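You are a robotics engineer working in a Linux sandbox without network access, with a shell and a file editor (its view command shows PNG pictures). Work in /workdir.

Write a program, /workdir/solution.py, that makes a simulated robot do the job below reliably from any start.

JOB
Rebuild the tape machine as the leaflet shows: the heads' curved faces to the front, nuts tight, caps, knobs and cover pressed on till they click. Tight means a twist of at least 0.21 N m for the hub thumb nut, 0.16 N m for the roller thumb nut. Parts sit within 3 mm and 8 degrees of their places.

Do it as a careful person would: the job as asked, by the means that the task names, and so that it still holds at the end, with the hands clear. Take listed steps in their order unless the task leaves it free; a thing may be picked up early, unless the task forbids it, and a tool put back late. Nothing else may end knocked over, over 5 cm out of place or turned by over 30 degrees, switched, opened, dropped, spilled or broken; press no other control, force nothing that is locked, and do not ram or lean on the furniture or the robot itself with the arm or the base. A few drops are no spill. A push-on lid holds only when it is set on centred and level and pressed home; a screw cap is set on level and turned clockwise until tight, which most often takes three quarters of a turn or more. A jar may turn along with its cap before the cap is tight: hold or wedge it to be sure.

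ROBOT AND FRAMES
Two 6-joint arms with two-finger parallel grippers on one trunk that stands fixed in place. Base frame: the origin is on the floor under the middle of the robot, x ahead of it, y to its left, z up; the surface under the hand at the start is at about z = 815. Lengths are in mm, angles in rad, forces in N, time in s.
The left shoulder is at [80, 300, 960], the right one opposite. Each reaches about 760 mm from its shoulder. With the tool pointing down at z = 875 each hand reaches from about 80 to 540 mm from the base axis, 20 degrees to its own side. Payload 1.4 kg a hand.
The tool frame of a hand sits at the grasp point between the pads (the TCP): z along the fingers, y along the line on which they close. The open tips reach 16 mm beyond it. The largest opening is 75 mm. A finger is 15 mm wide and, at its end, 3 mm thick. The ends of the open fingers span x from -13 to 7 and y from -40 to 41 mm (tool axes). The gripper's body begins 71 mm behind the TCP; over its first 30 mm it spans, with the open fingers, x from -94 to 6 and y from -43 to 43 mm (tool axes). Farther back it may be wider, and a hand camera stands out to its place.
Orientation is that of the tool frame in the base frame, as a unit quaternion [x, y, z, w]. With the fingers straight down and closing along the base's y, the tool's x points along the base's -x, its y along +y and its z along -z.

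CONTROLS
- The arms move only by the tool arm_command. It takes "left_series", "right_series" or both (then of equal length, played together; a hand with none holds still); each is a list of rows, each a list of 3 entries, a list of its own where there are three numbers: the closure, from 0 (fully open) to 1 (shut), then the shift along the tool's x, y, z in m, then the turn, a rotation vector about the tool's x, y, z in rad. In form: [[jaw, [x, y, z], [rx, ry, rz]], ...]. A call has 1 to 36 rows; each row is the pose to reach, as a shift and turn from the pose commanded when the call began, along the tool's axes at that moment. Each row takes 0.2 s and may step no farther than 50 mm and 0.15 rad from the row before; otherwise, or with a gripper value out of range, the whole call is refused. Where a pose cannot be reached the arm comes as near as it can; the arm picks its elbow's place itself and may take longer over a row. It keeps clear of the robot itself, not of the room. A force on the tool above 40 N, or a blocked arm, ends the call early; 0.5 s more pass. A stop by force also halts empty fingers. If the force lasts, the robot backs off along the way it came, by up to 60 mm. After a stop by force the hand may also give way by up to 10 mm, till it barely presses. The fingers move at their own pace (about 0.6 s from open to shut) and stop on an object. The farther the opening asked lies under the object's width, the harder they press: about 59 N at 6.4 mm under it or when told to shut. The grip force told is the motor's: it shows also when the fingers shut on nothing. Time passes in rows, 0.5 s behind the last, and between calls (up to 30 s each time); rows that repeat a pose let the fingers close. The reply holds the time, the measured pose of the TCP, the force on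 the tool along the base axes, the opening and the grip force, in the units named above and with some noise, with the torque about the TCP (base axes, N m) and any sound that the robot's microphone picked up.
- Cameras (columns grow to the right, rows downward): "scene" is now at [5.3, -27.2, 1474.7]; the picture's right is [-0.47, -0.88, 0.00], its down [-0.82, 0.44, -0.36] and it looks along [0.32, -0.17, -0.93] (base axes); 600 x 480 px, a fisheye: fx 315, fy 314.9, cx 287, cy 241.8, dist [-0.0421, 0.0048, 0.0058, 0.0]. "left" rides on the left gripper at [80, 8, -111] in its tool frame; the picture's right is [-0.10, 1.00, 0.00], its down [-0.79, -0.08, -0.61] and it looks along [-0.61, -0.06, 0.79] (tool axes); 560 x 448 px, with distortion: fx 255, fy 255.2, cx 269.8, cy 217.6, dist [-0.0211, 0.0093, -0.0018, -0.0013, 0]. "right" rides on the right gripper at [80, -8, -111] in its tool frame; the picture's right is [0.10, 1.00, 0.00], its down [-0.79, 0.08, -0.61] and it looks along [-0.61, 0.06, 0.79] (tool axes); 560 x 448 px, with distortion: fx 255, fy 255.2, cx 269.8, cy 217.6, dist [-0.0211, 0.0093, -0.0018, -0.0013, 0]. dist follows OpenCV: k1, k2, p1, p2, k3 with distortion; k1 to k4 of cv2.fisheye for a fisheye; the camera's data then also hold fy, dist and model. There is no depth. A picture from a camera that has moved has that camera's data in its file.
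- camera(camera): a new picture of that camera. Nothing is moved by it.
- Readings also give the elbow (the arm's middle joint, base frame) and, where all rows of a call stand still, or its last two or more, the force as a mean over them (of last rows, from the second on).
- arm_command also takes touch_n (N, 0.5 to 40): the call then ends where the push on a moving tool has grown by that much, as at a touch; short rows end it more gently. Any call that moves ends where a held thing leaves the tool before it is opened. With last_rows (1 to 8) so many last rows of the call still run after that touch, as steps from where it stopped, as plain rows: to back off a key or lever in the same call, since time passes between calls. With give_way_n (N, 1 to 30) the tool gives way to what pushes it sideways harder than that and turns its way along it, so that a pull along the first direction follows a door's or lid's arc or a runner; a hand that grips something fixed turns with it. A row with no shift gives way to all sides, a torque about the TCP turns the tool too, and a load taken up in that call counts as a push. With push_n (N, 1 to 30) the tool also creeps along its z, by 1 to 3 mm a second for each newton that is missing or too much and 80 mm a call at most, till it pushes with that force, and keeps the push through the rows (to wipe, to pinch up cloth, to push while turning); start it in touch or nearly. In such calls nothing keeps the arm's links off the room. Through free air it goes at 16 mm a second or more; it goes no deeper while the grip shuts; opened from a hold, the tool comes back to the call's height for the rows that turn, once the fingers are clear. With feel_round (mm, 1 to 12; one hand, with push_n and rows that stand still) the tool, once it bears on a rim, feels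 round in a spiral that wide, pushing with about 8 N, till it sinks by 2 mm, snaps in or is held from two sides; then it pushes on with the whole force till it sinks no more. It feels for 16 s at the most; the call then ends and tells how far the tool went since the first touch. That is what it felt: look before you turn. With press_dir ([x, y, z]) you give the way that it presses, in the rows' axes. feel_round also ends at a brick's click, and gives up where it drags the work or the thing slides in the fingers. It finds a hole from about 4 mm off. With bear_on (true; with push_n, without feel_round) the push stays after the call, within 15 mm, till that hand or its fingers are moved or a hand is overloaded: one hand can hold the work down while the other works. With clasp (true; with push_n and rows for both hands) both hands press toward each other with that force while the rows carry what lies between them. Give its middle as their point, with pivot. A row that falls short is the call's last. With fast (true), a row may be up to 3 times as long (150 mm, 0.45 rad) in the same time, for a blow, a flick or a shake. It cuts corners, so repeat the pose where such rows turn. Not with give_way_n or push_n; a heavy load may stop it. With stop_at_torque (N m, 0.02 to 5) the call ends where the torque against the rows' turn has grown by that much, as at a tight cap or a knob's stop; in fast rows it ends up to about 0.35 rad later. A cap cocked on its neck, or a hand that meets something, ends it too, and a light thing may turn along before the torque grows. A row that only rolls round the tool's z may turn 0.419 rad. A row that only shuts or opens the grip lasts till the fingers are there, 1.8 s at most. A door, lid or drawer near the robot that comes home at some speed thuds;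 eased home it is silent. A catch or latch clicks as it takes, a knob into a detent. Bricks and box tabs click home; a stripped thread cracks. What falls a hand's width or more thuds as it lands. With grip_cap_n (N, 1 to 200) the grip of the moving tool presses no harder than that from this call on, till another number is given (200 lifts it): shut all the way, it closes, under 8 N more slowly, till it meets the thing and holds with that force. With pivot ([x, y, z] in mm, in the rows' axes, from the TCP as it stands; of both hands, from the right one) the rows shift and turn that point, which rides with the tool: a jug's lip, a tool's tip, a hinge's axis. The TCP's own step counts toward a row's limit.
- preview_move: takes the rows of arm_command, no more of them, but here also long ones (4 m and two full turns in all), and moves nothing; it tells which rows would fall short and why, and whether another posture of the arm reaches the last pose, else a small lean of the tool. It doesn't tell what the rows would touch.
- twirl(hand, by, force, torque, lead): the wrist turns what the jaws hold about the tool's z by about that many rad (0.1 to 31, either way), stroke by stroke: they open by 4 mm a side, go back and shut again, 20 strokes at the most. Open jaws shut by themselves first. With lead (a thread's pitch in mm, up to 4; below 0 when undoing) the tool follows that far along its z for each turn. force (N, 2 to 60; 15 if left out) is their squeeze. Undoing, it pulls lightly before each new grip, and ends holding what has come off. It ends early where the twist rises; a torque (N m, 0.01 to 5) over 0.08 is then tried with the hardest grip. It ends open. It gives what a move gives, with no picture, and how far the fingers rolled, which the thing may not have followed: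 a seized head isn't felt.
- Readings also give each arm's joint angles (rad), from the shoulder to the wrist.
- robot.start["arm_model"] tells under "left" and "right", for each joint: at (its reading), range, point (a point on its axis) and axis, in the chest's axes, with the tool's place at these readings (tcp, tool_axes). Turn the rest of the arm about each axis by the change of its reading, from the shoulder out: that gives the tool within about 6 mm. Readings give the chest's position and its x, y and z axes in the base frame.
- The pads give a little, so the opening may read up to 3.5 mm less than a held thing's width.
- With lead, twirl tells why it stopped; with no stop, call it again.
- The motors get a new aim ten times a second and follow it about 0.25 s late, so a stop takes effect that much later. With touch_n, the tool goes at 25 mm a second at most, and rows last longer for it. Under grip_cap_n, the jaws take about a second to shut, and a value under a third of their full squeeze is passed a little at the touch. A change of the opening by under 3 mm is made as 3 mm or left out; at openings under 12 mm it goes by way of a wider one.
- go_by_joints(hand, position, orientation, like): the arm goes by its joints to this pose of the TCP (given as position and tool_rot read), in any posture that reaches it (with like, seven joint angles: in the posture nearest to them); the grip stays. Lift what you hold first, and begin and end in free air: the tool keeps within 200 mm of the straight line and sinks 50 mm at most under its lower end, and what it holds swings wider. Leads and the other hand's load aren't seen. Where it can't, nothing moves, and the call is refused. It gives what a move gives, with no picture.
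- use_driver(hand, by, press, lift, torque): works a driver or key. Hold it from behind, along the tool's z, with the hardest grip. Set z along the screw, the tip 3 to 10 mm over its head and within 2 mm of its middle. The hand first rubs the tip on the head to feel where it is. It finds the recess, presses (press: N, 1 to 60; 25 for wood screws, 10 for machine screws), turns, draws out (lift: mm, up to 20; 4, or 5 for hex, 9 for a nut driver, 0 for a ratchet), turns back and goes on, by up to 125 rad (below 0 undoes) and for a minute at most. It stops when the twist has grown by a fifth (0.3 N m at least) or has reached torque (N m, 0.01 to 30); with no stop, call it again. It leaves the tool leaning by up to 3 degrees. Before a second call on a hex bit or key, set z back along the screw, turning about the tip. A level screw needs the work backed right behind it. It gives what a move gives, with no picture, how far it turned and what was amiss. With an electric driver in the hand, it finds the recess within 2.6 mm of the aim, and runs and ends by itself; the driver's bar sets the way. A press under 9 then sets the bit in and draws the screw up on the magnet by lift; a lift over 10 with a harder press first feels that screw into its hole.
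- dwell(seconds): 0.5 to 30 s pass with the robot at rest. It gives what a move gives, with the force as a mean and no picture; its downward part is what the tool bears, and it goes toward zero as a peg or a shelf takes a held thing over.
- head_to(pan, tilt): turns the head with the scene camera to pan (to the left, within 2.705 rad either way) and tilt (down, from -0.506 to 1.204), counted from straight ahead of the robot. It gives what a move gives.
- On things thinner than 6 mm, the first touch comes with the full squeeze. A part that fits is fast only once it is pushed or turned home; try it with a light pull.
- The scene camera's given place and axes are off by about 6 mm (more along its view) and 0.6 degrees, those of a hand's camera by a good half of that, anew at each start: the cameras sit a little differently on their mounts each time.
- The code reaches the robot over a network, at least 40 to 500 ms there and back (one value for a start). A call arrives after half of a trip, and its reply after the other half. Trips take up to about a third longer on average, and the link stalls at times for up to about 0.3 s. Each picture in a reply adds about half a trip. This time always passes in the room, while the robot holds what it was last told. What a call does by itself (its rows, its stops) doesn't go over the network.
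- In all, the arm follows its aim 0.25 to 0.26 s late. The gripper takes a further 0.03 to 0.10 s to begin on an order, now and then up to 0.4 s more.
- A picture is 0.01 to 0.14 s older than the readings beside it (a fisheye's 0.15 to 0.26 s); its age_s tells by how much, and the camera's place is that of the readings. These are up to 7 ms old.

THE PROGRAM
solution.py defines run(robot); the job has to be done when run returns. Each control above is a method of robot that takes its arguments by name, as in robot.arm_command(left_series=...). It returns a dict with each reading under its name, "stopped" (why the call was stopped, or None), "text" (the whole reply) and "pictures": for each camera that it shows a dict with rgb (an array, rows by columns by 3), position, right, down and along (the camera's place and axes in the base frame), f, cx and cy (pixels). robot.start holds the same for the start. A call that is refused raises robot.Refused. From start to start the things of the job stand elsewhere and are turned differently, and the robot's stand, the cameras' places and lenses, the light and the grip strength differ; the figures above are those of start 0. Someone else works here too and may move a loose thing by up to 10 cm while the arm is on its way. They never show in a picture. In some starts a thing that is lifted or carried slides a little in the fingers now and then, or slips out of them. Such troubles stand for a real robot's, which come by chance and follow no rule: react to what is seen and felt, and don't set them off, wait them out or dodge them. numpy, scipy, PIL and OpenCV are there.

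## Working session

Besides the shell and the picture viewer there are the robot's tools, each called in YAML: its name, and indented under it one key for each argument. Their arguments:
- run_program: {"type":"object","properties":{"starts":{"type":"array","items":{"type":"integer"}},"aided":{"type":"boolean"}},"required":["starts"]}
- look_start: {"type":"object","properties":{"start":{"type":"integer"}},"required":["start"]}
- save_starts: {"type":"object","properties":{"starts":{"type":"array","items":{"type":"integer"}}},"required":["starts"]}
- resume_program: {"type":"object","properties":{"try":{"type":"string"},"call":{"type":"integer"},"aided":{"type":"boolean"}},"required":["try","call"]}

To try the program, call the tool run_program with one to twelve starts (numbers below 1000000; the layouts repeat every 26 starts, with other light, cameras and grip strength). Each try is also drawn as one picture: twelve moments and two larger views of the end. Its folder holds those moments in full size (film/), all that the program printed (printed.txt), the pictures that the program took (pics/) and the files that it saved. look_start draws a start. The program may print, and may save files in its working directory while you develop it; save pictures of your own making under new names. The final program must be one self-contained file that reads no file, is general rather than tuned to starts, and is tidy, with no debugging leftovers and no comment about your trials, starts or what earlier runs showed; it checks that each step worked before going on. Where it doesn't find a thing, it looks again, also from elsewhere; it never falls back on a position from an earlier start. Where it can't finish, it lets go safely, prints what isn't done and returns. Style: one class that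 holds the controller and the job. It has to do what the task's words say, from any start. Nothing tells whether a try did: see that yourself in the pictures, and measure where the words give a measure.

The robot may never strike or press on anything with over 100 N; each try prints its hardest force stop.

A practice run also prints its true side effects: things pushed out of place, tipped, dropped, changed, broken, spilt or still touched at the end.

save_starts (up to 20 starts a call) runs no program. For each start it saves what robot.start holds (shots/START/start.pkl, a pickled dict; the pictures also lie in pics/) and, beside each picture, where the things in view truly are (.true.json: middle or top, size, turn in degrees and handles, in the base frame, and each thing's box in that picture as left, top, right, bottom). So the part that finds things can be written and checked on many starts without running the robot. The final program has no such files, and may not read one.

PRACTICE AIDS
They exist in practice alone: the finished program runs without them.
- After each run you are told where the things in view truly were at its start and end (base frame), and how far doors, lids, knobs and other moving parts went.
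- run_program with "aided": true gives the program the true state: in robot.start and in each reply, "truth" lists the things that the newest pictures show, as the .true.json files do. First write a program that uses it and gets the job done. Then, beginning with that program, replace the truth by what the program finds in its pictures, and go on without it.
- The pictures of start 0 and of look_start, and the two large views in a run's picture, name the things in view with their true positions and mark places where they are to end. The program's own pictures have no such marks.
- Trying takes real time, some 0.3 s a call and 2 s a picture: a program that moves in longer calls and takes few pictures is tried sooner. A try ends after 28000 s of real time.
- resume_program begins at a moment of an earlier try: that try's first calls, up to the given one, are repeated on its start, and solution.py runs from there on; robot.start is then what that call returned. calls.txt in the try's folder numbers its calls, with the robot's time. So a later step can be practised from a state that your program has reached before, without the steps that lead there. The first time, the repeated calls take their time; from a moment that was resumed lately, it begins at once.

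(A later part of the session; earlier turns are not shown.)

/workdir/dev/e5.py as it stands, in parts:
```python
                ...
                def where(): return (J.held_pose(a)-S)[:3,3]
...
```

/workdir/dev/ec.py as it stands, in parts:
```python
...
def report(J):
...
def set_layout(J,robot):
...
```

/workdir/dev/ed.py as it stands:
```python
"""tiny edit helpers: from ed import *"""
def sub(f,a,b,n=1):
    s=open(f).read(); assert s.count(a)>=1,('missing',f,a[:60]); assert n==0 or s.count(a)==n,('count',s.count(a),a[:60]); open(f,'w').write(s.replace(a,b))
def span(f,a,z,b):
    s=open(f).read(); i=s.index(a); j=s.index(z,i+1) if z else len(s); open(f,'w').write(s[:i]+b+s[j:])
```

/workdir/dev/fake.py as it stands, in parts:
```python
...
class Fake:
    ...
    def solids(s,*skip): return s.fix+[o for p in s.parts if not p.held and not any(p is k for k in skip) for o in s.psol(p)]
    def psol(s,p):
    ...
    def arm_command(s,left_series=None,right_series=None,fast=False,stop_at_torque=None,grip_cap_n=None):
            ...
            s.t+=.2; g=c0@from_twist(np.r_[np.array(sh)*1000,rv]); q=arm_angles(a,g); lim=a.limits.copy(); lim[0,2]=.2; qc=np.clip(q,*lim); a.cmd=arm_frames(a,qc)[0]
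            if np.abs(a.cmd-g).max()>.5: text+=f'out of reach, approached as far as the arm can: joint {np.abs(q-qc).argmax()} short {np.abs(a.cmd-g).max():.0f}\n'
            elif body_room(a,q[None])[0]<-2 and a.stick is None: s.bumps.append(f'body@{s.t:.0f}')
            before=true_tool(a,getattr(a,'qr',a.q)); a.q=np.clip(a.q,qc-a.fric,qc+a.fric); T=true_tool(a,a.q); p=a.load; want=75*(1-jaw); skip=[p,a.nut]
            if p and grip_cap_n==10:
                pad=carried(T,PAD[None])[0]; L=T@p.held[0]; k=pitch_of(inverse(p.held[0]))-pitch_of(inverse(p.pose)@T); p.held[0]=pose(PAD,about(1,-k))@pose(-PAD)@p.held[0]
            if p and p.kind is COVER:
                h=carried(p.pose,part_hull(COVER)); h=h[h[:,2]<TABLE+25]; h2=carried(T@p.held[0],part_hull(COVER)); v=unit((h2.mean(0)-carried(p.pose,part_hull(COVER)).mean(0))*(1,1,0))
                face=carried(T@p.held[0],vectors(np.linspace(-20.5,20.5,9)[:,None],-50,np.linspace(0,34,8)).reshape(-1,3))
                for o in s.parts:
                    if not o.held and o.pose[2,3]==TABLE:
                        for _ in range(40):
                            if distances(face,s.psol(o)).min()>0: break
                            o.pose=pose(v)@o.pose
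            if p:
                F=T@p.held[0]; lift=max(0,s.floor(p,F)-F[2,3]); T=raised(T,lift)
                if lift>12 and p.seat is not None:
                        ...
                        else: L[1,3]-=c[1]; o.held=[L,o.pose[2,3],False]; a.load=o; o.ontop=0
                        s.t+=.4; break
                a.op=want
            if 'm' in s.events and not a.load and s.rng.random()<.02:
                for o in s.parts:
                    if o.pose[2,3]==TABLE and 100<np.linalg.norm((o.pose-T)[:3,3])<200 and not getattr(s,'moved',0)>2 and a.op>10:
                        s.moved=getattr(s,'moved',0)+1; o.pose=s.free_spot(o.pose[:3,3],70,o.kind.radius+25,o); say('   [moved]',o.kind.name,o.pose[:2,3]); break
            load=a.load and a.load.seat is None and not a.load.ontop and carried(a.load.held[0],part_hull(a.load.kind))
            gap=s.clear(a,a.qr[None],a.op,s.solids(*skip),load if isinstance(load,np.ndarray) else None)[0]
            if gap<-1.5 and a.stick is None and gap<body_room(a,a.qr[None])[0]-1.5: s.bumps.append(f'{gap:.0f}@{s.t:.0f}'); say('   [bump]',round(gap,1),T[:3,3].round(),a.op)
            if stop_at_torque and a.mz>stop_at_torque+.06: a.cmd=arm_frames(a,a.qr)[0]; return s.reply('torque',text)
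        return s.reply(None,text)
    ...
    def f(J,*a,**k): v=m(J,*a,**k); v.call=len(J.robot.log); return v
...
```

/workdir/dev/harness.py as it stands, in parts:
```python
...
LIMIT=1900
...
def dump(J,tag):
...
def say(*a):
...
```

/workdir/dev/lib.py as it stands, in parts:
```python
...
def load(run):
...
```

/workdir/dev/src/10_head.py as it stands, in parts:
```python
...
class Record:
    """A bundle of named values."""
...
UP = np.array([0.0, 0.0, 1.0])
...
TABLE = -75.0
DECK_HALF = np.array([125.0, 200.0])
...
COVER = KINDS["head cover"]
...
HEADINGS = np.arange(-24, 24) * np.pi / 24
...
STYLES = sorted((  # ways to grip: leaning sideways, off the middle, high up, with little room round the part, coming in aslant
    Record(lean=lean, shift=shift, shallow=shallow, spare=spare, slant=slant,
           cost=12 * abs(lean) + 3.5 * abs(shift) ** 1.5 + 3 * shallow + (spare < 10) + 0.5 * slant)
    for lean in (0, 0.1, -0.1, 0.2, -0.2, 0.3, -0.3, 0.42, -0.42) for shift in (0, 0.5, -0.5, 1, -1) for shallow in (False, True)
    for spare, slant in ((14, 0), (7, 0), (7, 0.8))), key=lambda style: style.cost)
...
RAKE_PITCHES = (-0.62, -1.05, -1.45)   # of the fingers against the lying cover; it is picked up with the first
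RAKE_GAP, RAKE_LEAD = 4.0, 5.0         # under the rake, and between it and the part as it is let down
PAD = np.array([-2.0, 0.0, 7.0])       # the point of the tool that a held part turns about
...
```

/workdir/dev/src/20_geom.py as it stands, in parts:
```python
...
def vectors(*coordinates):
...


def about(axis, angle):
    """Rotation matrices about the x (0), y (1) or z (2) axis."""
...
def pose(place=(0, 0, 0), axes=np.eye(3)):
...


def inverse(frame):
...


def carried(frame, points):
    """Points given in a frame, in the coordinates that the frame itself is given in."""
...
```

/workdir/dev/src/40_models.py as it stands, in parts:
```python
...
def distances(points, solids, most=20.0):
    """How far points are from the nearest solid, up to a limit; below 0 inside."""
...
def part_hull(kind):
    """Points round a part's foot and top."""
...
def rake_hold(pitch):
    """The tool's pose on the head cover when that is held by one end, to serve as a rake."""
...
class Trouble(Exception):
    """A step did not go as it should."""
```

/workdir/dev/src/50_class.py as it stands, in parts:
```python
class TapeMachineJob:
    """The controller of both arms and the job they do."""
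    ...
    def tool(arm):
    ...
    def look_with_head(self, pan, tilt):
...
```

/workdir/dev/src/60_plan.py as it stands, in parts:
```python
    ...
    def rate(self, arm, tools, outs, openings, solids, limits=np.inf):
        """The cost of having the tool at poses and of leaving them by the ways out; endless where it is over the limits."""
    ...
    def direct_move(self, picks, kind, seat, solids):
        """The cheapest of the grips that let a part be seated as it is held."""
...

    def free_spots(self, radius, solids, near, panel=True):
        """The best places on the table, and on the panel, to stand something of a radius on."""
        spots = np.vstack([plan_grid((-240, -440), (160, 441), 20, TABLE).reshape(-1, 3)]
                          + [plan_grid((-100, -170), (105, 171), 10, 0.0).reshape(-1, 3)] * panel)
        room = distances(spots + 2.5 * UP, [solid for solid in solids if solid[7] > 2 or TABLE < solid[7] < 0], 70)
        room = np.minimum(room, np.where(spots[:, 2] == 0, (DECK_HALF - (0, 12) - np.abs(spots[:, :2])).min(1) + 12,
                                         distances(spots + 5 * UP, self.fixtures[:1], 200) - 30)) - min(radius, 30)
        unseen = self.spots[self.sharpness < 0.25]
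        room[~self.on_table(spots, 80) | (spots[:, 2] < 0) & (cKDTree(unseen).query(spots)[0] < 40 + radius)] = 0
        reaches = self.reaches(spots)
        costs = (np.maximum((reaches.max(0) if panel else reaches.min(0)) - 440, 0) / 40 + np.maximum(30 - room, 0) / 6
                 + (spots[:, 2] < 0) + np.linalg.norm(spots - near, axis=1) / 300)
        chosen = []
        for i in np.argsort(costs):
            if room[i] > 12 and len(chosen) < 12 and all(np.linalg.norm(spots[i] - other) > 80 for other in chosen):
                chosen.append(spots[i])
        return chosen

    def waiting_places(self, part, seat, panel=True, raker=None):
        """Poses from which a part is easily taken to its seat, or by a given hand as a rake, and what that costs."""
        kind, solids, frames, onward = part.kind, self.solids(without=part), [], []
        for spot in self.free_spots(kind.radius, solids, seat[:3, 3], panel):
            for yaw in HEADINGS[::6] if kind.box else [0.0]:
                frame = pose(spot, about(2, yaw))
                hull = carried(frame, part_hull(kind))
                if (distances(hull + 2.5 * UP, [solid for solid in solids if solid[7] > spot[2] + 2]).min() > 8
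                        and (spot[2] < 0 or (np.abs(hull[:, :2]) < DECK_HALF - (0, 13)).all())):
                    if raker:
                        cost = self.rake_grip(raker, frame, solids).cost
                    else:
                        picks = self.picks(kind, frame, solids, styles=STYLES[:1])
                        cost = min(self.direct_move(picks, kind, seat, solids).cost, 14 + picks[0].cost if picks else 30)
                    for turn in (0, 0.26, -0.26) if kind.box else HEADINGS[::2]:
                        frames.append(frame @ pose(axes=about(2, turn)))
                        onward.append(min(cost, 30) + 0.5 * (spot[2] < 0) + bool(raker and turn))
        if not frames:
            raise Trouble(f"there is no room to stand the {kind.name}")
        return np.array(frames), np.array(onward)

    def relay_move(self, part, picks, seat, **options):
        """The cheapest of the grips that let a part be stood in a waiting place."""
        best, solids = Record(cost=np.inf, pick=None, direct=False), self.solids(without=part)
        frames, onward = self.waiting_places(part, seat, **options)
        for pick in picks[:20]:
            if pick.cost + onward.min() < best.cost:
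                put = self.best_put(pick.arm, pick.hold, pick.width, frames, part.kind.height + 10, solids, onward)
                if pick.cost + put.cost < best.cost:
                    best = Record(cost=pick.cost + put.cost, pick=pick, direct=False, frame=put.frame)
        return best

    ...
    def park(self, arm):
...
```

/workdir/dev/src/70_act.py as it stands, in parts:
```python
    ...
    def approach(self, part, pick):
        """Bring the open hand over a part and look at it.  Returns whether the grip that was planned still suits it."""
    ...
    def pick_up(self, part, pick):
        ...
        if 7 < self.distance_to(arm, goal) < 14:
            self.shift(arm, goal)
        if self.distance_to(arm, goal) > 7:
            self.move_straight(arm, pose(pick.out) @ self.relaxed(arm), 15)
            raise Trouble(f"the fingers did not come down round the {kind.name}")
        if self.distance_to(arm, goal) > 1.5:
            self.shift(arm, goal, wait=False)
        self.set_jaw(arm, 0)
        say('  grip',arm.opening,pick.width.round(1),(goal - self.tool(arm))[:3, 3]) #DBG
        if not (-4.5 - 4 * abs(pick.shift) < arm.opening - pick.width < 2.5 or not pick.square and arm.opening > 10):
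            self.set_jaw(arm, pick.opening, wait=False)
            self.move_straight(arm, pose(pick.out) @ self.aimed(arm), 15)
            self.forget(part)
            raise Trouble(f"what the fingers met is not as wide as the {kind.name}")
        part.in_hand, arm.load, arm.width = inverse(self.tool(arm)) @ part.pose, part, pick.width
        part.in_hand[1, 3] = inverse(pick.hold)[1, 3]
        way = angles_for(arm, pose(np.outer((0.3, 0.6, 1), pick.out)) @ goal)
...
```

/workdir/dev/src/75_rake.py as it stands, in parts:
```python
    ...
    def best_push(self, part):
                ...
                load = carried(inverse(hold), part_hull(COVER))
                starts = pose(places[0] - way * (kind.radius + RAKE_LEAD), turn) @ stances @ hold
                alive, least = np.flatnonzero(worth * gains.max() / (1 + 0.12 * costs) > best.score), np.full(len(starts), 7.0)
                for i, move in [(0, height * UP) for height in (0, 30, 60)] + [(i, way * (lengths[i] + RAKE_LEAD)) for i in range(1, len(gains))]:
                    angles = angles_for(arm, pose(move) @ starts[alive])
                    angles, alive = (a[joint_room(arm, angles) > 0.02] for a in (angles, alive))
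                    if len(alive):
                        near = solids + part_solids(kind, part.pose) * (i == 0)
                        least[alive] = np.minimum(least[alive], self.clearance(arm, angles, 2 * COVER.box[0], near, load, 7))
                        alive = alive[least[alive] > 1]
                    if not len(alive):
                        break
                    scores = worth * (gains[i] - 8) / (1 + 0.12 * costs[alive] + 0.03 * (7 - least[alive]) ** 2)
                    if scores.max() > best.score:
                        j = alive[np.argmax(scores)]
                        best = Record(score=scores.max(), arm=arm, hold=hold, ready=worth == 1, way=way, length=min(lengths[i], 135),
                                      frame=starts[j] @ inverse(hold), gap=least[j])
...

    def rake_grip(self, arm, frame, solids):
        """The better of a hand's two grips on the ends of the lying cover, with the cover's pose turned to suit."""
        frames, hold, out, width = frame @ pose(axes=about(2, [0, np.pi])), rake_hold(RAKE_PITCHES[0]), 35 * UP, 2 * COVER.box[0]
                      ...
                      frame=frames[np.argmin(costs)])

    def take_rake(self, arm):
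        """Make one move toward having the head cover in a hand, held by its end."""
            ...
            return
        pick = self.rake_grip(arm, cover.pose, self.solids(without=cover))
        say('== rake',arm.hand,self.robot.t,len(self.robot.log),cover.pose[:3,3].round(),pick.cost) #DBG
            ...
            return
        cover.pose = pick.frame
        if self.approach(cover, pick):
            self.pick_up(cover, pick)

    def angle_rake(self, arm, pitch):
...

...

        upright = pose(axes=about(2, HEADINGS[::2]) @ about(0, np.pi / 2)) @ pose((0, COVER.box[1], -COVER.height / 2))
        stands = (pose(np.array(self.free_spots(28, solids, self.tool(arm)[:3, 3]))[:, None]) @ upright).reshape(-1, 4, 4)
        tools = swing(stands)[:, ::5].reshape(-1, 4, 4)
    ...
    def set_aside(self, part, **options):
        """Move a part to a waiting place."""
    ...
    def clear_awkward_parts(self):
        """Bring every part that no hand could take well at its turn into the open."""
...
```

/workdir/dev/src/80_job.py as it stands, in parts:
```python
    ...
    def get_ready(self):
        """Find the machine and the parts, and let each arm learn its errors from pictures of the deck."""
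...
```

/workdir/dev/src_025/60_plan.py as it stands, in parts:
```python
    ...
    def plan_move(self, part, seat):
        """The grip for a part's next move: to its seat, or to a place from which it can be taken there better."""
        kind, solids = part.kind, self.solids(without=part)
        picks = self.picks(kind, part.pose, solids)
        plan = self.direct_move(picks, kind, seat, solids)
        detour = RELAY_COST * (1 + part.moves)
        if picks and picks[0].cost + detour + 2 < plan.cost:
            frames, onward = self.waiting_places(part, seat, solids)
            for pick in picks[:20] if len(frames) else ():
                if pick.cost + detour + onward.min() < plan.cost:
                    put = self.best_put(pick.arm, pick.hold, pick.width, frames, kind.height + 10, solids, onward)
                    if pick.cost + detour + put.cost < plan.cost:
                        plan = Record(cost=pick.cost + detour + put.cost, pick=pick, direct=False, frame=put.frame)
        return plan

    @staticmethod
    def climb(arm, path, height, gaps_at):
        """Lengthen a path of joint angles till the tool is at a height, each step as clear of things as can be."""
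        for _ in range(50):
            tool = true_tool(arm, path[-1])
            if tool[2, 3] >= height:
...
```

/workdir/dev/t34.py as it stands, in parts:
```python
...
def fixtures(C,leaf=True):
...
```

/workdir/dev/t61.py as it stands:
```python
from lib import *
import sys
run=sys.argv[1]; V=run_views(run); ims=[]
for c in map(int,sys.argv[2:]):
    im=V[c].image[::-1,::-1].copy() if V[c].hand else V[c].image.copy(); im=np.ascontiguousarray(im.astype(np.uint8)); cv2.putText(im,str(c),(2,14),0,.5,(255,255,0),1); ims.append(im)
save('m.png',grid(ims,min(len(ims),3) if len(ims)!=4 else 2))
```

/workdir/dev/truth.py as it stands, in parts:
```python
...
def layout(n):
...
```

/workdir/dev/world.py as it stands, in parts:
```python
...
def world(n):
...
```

```bash
cd /workdir/dev; sed -i 's/pick.width.round(1)/round(pick.width,1)/' src/70_act.py; cat > f.sh <<'E'
#!/bin/bash
grep -v -E "${2:-settle|measure| down| grip}" $1 | sed -E 's/np.float64//g; s/array//g; s/([0-9]\.[0-9]{2})[0-9]+/\1/g; s/[()]//g; s/\[ /[/g; s/ \]/]/g' | tr -s ' ' | cut -c1-${3:-150}
E
chmod +x f.sh; (OMP_NUM_THREADS=1 timeout 550 python3 fake.py -k 0:0 19 & OMP_NUM_THREADS=1 timeout 550 python3 fake.py -k 0:0 10; wait); for n in 19 10; do ./f.sh fk/$n.txt 'settle|measure| down| grip|pushed' | tail -n +5| head -40; done
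```

```text
10 118s sim 163s calls 46 pics 21 bad 19 bumps 1 ['-2@60'] troubles 0 changed 0 search 1 []
19 410s sim 1161s calls 380 pics 119 bad 19 bumps 575 ['-3@205', '-2@205', '-2@205', '-2@206', '-2@207'] troubles 5 changed 0 search 11 []
== push reel table 75.00 40 [179. -157.] 'right', -0.62, False, [-0.13, -0.99], 120.0, 40, 7.0, [-0.16, -0.41, 0.9]
== rake right 75.00 40 [-120. -300. -75.] 0.49
== push reel table 84.80 46 [179. -157.] 'right', -0.62, True, [-0.13, -0.99], 120.0, 66, 7.0, [-0.16, -0.41, 0.9]
 held 48 False [0. -0.3 -0.3] [-0. 0.4 0. -0.2] 59 74 
 lowered [-0.19 0.53 -0.53] [0 0 0]
 held 57 False [-0. -0.1 -0.2] [-0.2 0.2 -0.1 -0.1] 60 74 
== push reel table 122.60 60 [170. 157.] 'left', -0.62, False, [0.13, 0.99], 120.0, 50, 7.0, [0.12, 0.1 , 0.99]
 held 63 False [0. 0. -0.] [-0.1 0.1 0. -0.] 60 74 
== push reel table 137.00 65 [170. 157.] 'left', -0.62, False, [0.13, 0.99], 120.0, 50, 7.0, [0.12, 0.1 , 0.99]
== rake left 137.00 65 [-120. -300. -75.] inf
== aside head cover 137.00 65 [-120. -300.] 'left', 0.0, 30.6, [-40., 400., -75.]
 held 74 False [0. -0.3 -0.] [0.8 -0.1 -0. -0.] 83 100 
== push reel table 166.99 76 [170. 157.] 'left', -0.62, False, [0.13, 0.99], 120.0, 50, 7.0, [0.12, 0.1 , 0.99]
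== rake left 166.99 76 [-40. 401. -75.] inf
== aside head cover 166.99 76 [-40. 401.] 'left', 0.6, 7.2, [100., 400., -75.]
 held 84 False [-0.2 -0. -0.] [-0.7 0.5 0. 0.1] 88 100 
== push reel table 186.19 86 [170. 157.] 'left', -0.62, False, [0.13, 0.99], 120.0, 50, 7.0, [0.12, 0.1 , 0.99]
== rake left 186.19 86 [100. 401. -75.] inf
== aside head cover 186.19 86 [100. 401.] 'left', 0.7, 11.1, [-100., -440., -75.]
 held 94 False [-0.2 -0.1 -0.1] [-0. 0.6 0. 0.1] 88 100 
 [bump] -2.8 [-108. -441. -30.] 39.68
 [bump] -2.0 [-108. -441. -35.] 39.68
 [bump] -2.2 [-108. -441. -38.] 39.68
 [bump] -2.2 [-108. -441. -39.] 39.68
 [bump] -2.2 [-108. -441. -39.] 39.68
 [bump] -2.2 [-108. -441. -39.] 39.68
 [bump] -2.2 [-108. -441. -39.] 39.68
== push reel table 208.39 96 [170. 157.] 'left', -0.62, False, [0.13, 0.99], 120.0, 50, 7.0, [0.12, 0.1 , 0.99]
== rake left 208.39 96 [-99. -441. -75.] inf
== aside head cover 208.39 96 [-99. -441.] 'right', 0.0, 8.8, [-100., -440., -75.]
 [bump] -2.3 [-101. -444. -41.] 40.13
 [bump] -2.3 [-101. -444. -41.] 40.13
 held 105 False [0.1 -0.3 -0.1] [0.3 0.9 0.1 -0.1] 78 100 
== push reel table 234.99 107 [170. 157.] 'left', -0.62, False, [0.13, 0.99], 120.0, 50, 7.0, [0.12, 0.1 , 0.99]
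== rake left 234.99 107 [-98. -440. -75.] 5.06
== push reel table 255.99 115 [170. 157.] 'left', -0.62, True, [0.13, 0.99], 120.0, 83, 6.9, [0.09, -0.13, 0.99]
 held 117 False [-0.1 0.1 -0.4] [0.1 0.3 0. -0.2] 49 74 
 lowered [-1.38 0.09 -2.8] [0 0 0]
 [bump] -3.6 [159. 114. 26.] 40.34
 [bump] -4.0 [159. 120. 26.] 40.34
 held 36 False [1.7 0.2 -0.1] [ 1.2 -11.4 -3.8 -0.2] 66 135 
== push guide roller 71.60 38 [-146. -14.] 'right', -0.62, False, [0., 1.], 135, 94, 6.0, [0. , 0.11, 0.99]
== rake right 71.60 38 [-80. -340. -75.] 0.40
== push guide roller 81.40 44 [-146. -14.] 'right', -0.62, True, [0., 1.], 135, 157, 6.0, [-0. , 0.11, 0.99]
 held 46 True [0. -0.2 -0.1] [0.4 0.3 0.1 -0.1] 57 74 
 lowered [-0.24 0.03 -0.65] [0 0 0]
 held 55 True [-0. 0.1 -0.2] [0.3 0.5 0. -0.2] 60 74 
== push guide roller 109.60 55 [-145. 118.] 'right', -0.61, True, [0., 1.], 135, 100, 5.1, [0., 0., 1.]
 held 57 True [0. 0. -0.2] [0.2 0.2 0.1 -0.1] 59 74 
 lowered [-0.37 0.03 -0.8] [0 0 0]
 held 66 True [-0. -0.1 -0.1] [0.3 0.1 -0.2 -0.1] 60 74 
 search ['capstan sleeve', 'hub thumb nut'] 0 5967
 held 74 False [-0. -0. -0.2] [0.2 0.1 0. -0.1] 60 74 
```

```bash
cd /workdir/dev; cat > t63.py <<'E'
from world import *
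J=world(19); print(J.deck[:3,3]); arm=J.arms['left']; sol=[J.fixtures[-1]] and [s for s in J.fixtures if s[3]>1000 or s[4]==420]
for z in (TABLE,0):
  print('z',z)
  for x in range(560,199,-60):
    row=''
    for y in range(640,-301,-60):
        F=inverse(J.deck)@pose((x,y,815+z),about(2,HEADINGS[::2])); c=J.rate(arm,F@rake_hold(-.62),np.tile(35*UP,(24,1)),55,sol)
        row+=f'{(c<6).sum():3d}'
    print(x,row)
E
OMP_NUM_THREADS=1 python3 t63.py
```

```text
[475. 225. 815.]
z -75.0
560   1  2  3  4  4  4  4  5  4  4  2  2  0  0  0  0
500   4  4  5  6  6  8  7  7  6  6  4  3  2  0  0  0
440   4  6  6  8 10 10  9  9  8  7  7  6  4  2  0  0
380   6  8  9 10 12 12 13 12 10  9  8  6  6  3  2  0
320   8  9 11 14 15 18 17 15 11  9  6  4  4  2  1  1
260   9 10 14 17 15 14 13 13 13 10  6  5  3  3  2  0
200  10 13 17 14 10  9  9  9  9  9  6  5  4  3  2  1
z 0
560   1  2  3  3  4  4  4  5  4  4  2  1  0  0  0  0
500   4  4  4  6  5  6  7  6  5  6  4  3  1  0  0  0
440   4  6  6  8  8  8  8  8  7  7  6  5  2  1  0  0
380   5  7  8  9 10 10 11 10  8  8  7  6  5  3  1  0
320   6  8  9 11 11 13 13 11 10  8  7  3  3  2  1  0
260   7  9 11 11 13 14 13 11  8  6  5  4  3  3  2  0
200   8 11 12 12 10  9  9  9  9  6  5  4  4  2  2  1
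```

```bash
cd /workdir/dev; cat > p.py <<'E'
from ed import *
H,G,M,Fi,C,S,P,A,R,J=('src/'+n+'.py' for n in '10_head 20_geom 40_models 45_find 50_class 55_see 60_plan 70_act 75_rake 80_job'.split())
sub(P,'def free_spots(self, radius, solids, near, panel=True):','def free_spots(self, radius, solids, near, panel=True, count=12):')
sub(P,'len(chosen) < 12 and all(np.linalg.norm(spots[i] - other) > 80 for other in chosen)','len(chosen) < count and all(np.linalg.norm(spots[i] - other) > 280 / count ** 0.5 for other in chosen)')
sub(P,'        return chosen\n','        return np.reshape(chosen, (-1, 3))\n')
span(P,'        kind, solids, frames, onward =','    def relay_move','''        kind, solids = part.kind, self.solids(without=part)
        spots = self.free_spots(kind.radius, solids, seat[:3, 3], panel, 50 if raker else 12)
        frames = pose(spots[:, None], about(2, HEADINGS[::2 if raker else 6] if kind.box else [0.0])).reshape(-1, 4, 4)
        hulls, low = carried(frames, part_hull(kind)), frames[:, 2, 3] < 0
        gaps = [distances(hulls + 2.5 * UP, [solid for solid in solids if solid[7] > level + 2]).min(1) for level in (TABLE, 0)]
        frames = frames[np.where(low, gaps[0] > 8, (gaps[1] > 8) & (np.abs(hulls[..., :2]) < DECK_HALF - (0, 13)).all((1, 2)))]
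        if not len(frames):
            raise Trouble(f"there is no room to stand the {kind.name}")
        if raker:
            return frames, self.rake_costs(raker, frames, solids).min(1).clip(max=30)
        onward = []
        for frame in frames:
            picks = self.picks(kind, frame, solids, styles=STYLES[:1])
            onward.append(min(self.direct_move(picks, kind, seat, solids).cost, 14 + picks[0].cost if picks else 30) + 0.5 * (frame[2, 3] < 0))
        turns = pose(axes=about(2, (0, 0.26, -0.26) if kind.box else HEADINGS[::2]))
        return (frames[:, None] @ turns).reshape(-1, 4, 4), np.repeat(onward, len(turns))

''')
span(R,'    def rake_grip','    def take_rake','''    def rake_costs(self, arm, frames, solids):
        """What it costs a hand to take the cover, lying at each of some poses, by the one end and by the other."""
        tools = (frames[:, None] @ pose(axes=about(2, [0, np.pi])) @ rake_hold(RAKE_PITCHES[0])).reshape(-1, 4, 4)
        return self.rate(arm, tools, np.tile(35 * UP, (len(tools), 1)), RAKE_WIDTH + 14, solids).reshape(-1, 2)

''')
span(R,'        pick = self.rake_grip','        if self.approach(cover','''        costs = self.rake_costs(arm, cover.pose[None], self.solids(without=cover))[0]
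        say('== rake',arm.hand,self.robot.t,len(self.robot.log),cover.pose[:3,3].round(),costs.min()) #DBG
        if costs.min() > 9 + 4 * cover.moves:
            self.set_aside(cover, raker=arm)
            return
        cover.pose = cover.pose @ pose(axes=about(2, np.pi * np.argmin(costs)))
        pick = Record(arm=arm, hold=rake_hold(RAKE_PITCHES[0]), out=35 * UP, width=RAKE_WIDTH, opening=RAKE_WIDTH + 14,
                      blind=False, shift=0, square=True)
''')
sub(R,'2 * COVER.box[0], near','RAKE_WIDTH, near')
sub(R,'pose(np.array(self.free_spots(28, solids, self.tool(arm)[:3, 3]))[:, None])','pose(self.free_spots(28, solids, self.tool(arm)[:3, 3], count=30)[:, None])')
sub(H,'RAKE_GAP, RAKE_LEAD','RAKE_WIDTH = 2 * COVER.box[0]\nRAKE_GAP, RAKE_LEAD')
sub('fake.py',"gap=s.clear(a,a.qr[None],a.op,s.solids(*skip)","skip+=[o for o in s.parts if a.load and a.load.kind is COVER and o.pose[2,3]==TABLE and distances(face,s.psol(o)).min()<4]\n            gap=s.clear(a,a.qr[None],a.op,s.solids(*skip)")
sub('fake.py',"last=c0\n        assert","last=c0; face=np.full((1,3),1e3)\n        assert")
E
python3 p.py; (OMP_NUM_THREADS=1 timeout 570 python3 fake.py -k 0:0 19 & OMP_NUM_THREADS=1 timeout 570 python3 fake.py -k 0:0 6; wait); for n in 19 6; do ./f.sh fk/$n.txt 'settle|measure| down| grip|pushed|held|lowered' | awk '!/bump/||c++<3' | head -34; done
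```

```text
6 99s sim 148s calls 45 pics 22 bad 19 bumps 1 ['-2@60'] troubles 0 changed 0 search 0 []
19 373s sim 1178s calls 393 pics 115 bad 19 bumps 816 ['-2@197', '-4@197', '-4@197', '-5@197', '-5@198'] troubles 0 changed 0 search 10 []
== push reel table 53.00 30 [179. -157.] 'right', -0.62, False, [-0.13, -0.99], 120.0, 40, 7.0, [-0.16, -0.41, 0.9]
== rake right 53.00 30 [-107. -322. -75.] inf
== aside head cover 53.00 30 [-107. -322.] 'right', 0.0, 0.7, [-120., -300., -75.]
== push reel table 75.00 40 [179. -157.] 'right', -0.62, False, [-0.13, -0.99], 120.0, 40, 7.0, [-0.16, -0.41, 0.9]
== rake right 75.00 40 [-120. -300. -75.] 0.49
== push reel table 84.80 46 [179. -157.] 'right', -0.62, True, [-0.13, -0.99], 120.0, 66, 7.0, [-0.16, -0.41, 0.9]
== push reel table 122.60 60 [170. 157.] 'left', -0.62, False, [0.13, 0.99], 120.0, 50, 7.0, [0.12, 0.1 , 0.99]
== push reel table 137.00 65 [170. 157.] 'left', -0.62, False, [0.13, 0.99], 120.0, 50, 7.0, [0.12, 0.1 , 0.99]
== rake left 137.00 65 [-120. -300. -75.] inf
== aside head cover 137.00 65 [-120. -300.] 'right', 0.2, 0.9, [-120., -300., -75.]
== push reel table 156.59 75 [170. 157.] 'left', -0.62, False, [0.13, 0.99], 120.0, 50, 7.0, [0.12, 0.1 , 0.99]
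== rake left 156.59 75 [-120. -300. -75.] 0.63
== push reel table 177.59 83 [170. 157.] 'left', -0.62, True, [0.13, 0.99], 120.0, 83, 6.9, [0.09, -0.13, 0.99]
 [bump] -1.5 [157. 105. 26.] 40.09
 [bump] -3.7 [159. 114. 26.] 40.09
 [bump] -4.2 [159. 120. 26.] 40.09
== push pinch roller 206.59 95 [151. 61.] 'left', -0.61, True, [0.13, -0.99], 135, 68, 4.5, [0.09, 0.13, 0.99]
== push reel table 237.39 109 [173. 158.] 'left', -0.61, True, [0.13, 0.99], 120.0, 82, 7.0, [0.12, 0.1 , 0.99]
== push pinch roller 260.19 120 [152. 61.] 'left', -0.61, True, [0.26, 0.97], 135, 88, 1.3, [-0.03, -0.12, 0.99]
== push reel table 288.79 134 [172. 159.] 'left', -0.61, True, [0.13, 0.99], 120.0, 81, 7.0, [0.12, 0.1 , 0.99]
== push pinch roller 313.99 147 [152. 62.] 'left', -0.6, True, [0.13, -0.99], 135, 56, 2.5, [0.09, 0.13, 0.99]
== push reel table 341.19 159 [172. 158.] 'left', -0.6, True, [0.13, 0.99], 120.0, 82, 7.0, [0.12, 0.1 , 0.99]
== push pinch roller 368.99 171 [151. 60.] 'left', -0.61, True, [0.13, -0.99], 135, 70, 4.6, [0.09, 0.13, 0.99]
== push reel table 396.99 184 [174. 158.] 'left', -0.6, True, [0.13, 0.99], 120.0, 82, 7.0, [0.12, 0.1 , 0.99]
== push pinch roller 424.39 196 [152. 61.] 'left', -0.6, True, [0.13, -0.99], 135, 77, 6.7, [0.09, 0.13, 0.99]
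 search ['pinch roller', 'reel table'] 0 6784
 search ['pinch roller', 'reel table'] 1 2555
 search ['reel table'] 2 1215
 search ['reel table'] 3 554
== push pinch roller 488.79 222 [152. 62.] 'left', -0.6, True, [0.26, 0.97], 45.0, 67, 5.4, [0.11, -0.03, 0.99]
== push reel table 507.39 231 [171. 159.] 'left', -0.6, True, [0.13, 0.99], 120.0, 81, 7.0, [0.09, -0.13, 0.99]
== push pinch roller 544.99 246 [152. 61.] 'left', -0.6, True, [0.13, -0.99], 135, 62, 3.0, [0.09, 0.13, 0.99]
== push reel table 580.59 261 [172. 159.] 'left', -0.6, True, [0.13, 0.99], 120.0, 81, 7.0, [0.09, -0.13, 0.99]
== push pinch roller 605.60 273 [152. 60.] 'left', -0.6, True, [0.13, -0.99], 135, 73, 5.6, [0.09, 0.13, 0.99]
== push record head 49.20 28 [-146. 170.] 'right', -1.05, False, [-0.13, 0.99], 105.0, 20, 7.0, [0.02, -0.12, 0.99]
== rake right 49.20 28 [-151. -273. -75.] inf
== aside head cover 49.20 28 [-151. -273.] 'right', 4.8, 5.6, [-60., -440., -75.]
 [bump] -2.1 [-148. -275. -44.] 39.50
== push record head 73.40 39 [-146. 170.] 'right', -1.05, False, [-0.13, 0.99], 105.0, 20, 7.0, [0.02, -0.12, 0.99]
== rake right 73.40 39 [-60. -440. -75.] 0.42
== push record head 84.20 45 [-146. 170.] 'right', -1.05, False, [-0.13, 0.99], 105.0, 32, 7.0, [0.02, -0.12, 0.99]
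== angle right 84.20 45 -0.62 -1.04 [-42. 115. 54.] 1.10
 swung [0.24 -0.48 -0.61] [0 0 0] 39.68 
== push record head 102.20 53 [-146. 170.] 'right', -1.04, True, [-0.13, 0.99], 105.0, 42, 5.3, [0.02, -0.12, 0.99]
== angle right 126.00 65 -1.04 -0.62 [ 15. -122. 54.] 1.11
 swung [0.22 -0.7 0.37] [0 0 0] 39.68 
```

```bash
cd /workdir/dev; python3 - <<'E'
from ed import *
sub('fake.py',"vectors(np.linspace(-20.5,20.5,9)[:,None],-50,np.linspace(0,34,8))","vectors(np.linspace(-20.5,20.5,9)[:,None],np.array([-50,50])[:,None,None],np.linspace(0,34,8))")
E
cat > e10.py <<'E'
def experiment(robot):
    global print,LIMIT
    real=print; print=lambda *a:None; LIMIT=1100
    J=TapeMachineJob(robot); set_layout(J,robot); J.get_ready(); say('READY',robot.t,J.layout[0],report(J))
    J.clear_awkward_parts(); dump(J,'ready'); left=[(p.kind.name,p.pose[:2,3].round().tolist()) for p in J.parts if not p.handy]
    for a in J.arms.values(): J.park(a)
    J.look_with_head(np.arctan2(*J.deck[1::-1,3]),1.0); say('END',robot.t,left); real(left)
E
python3 build.py aid.py ec.py e10.py && echo ok
```

```text
ok
```

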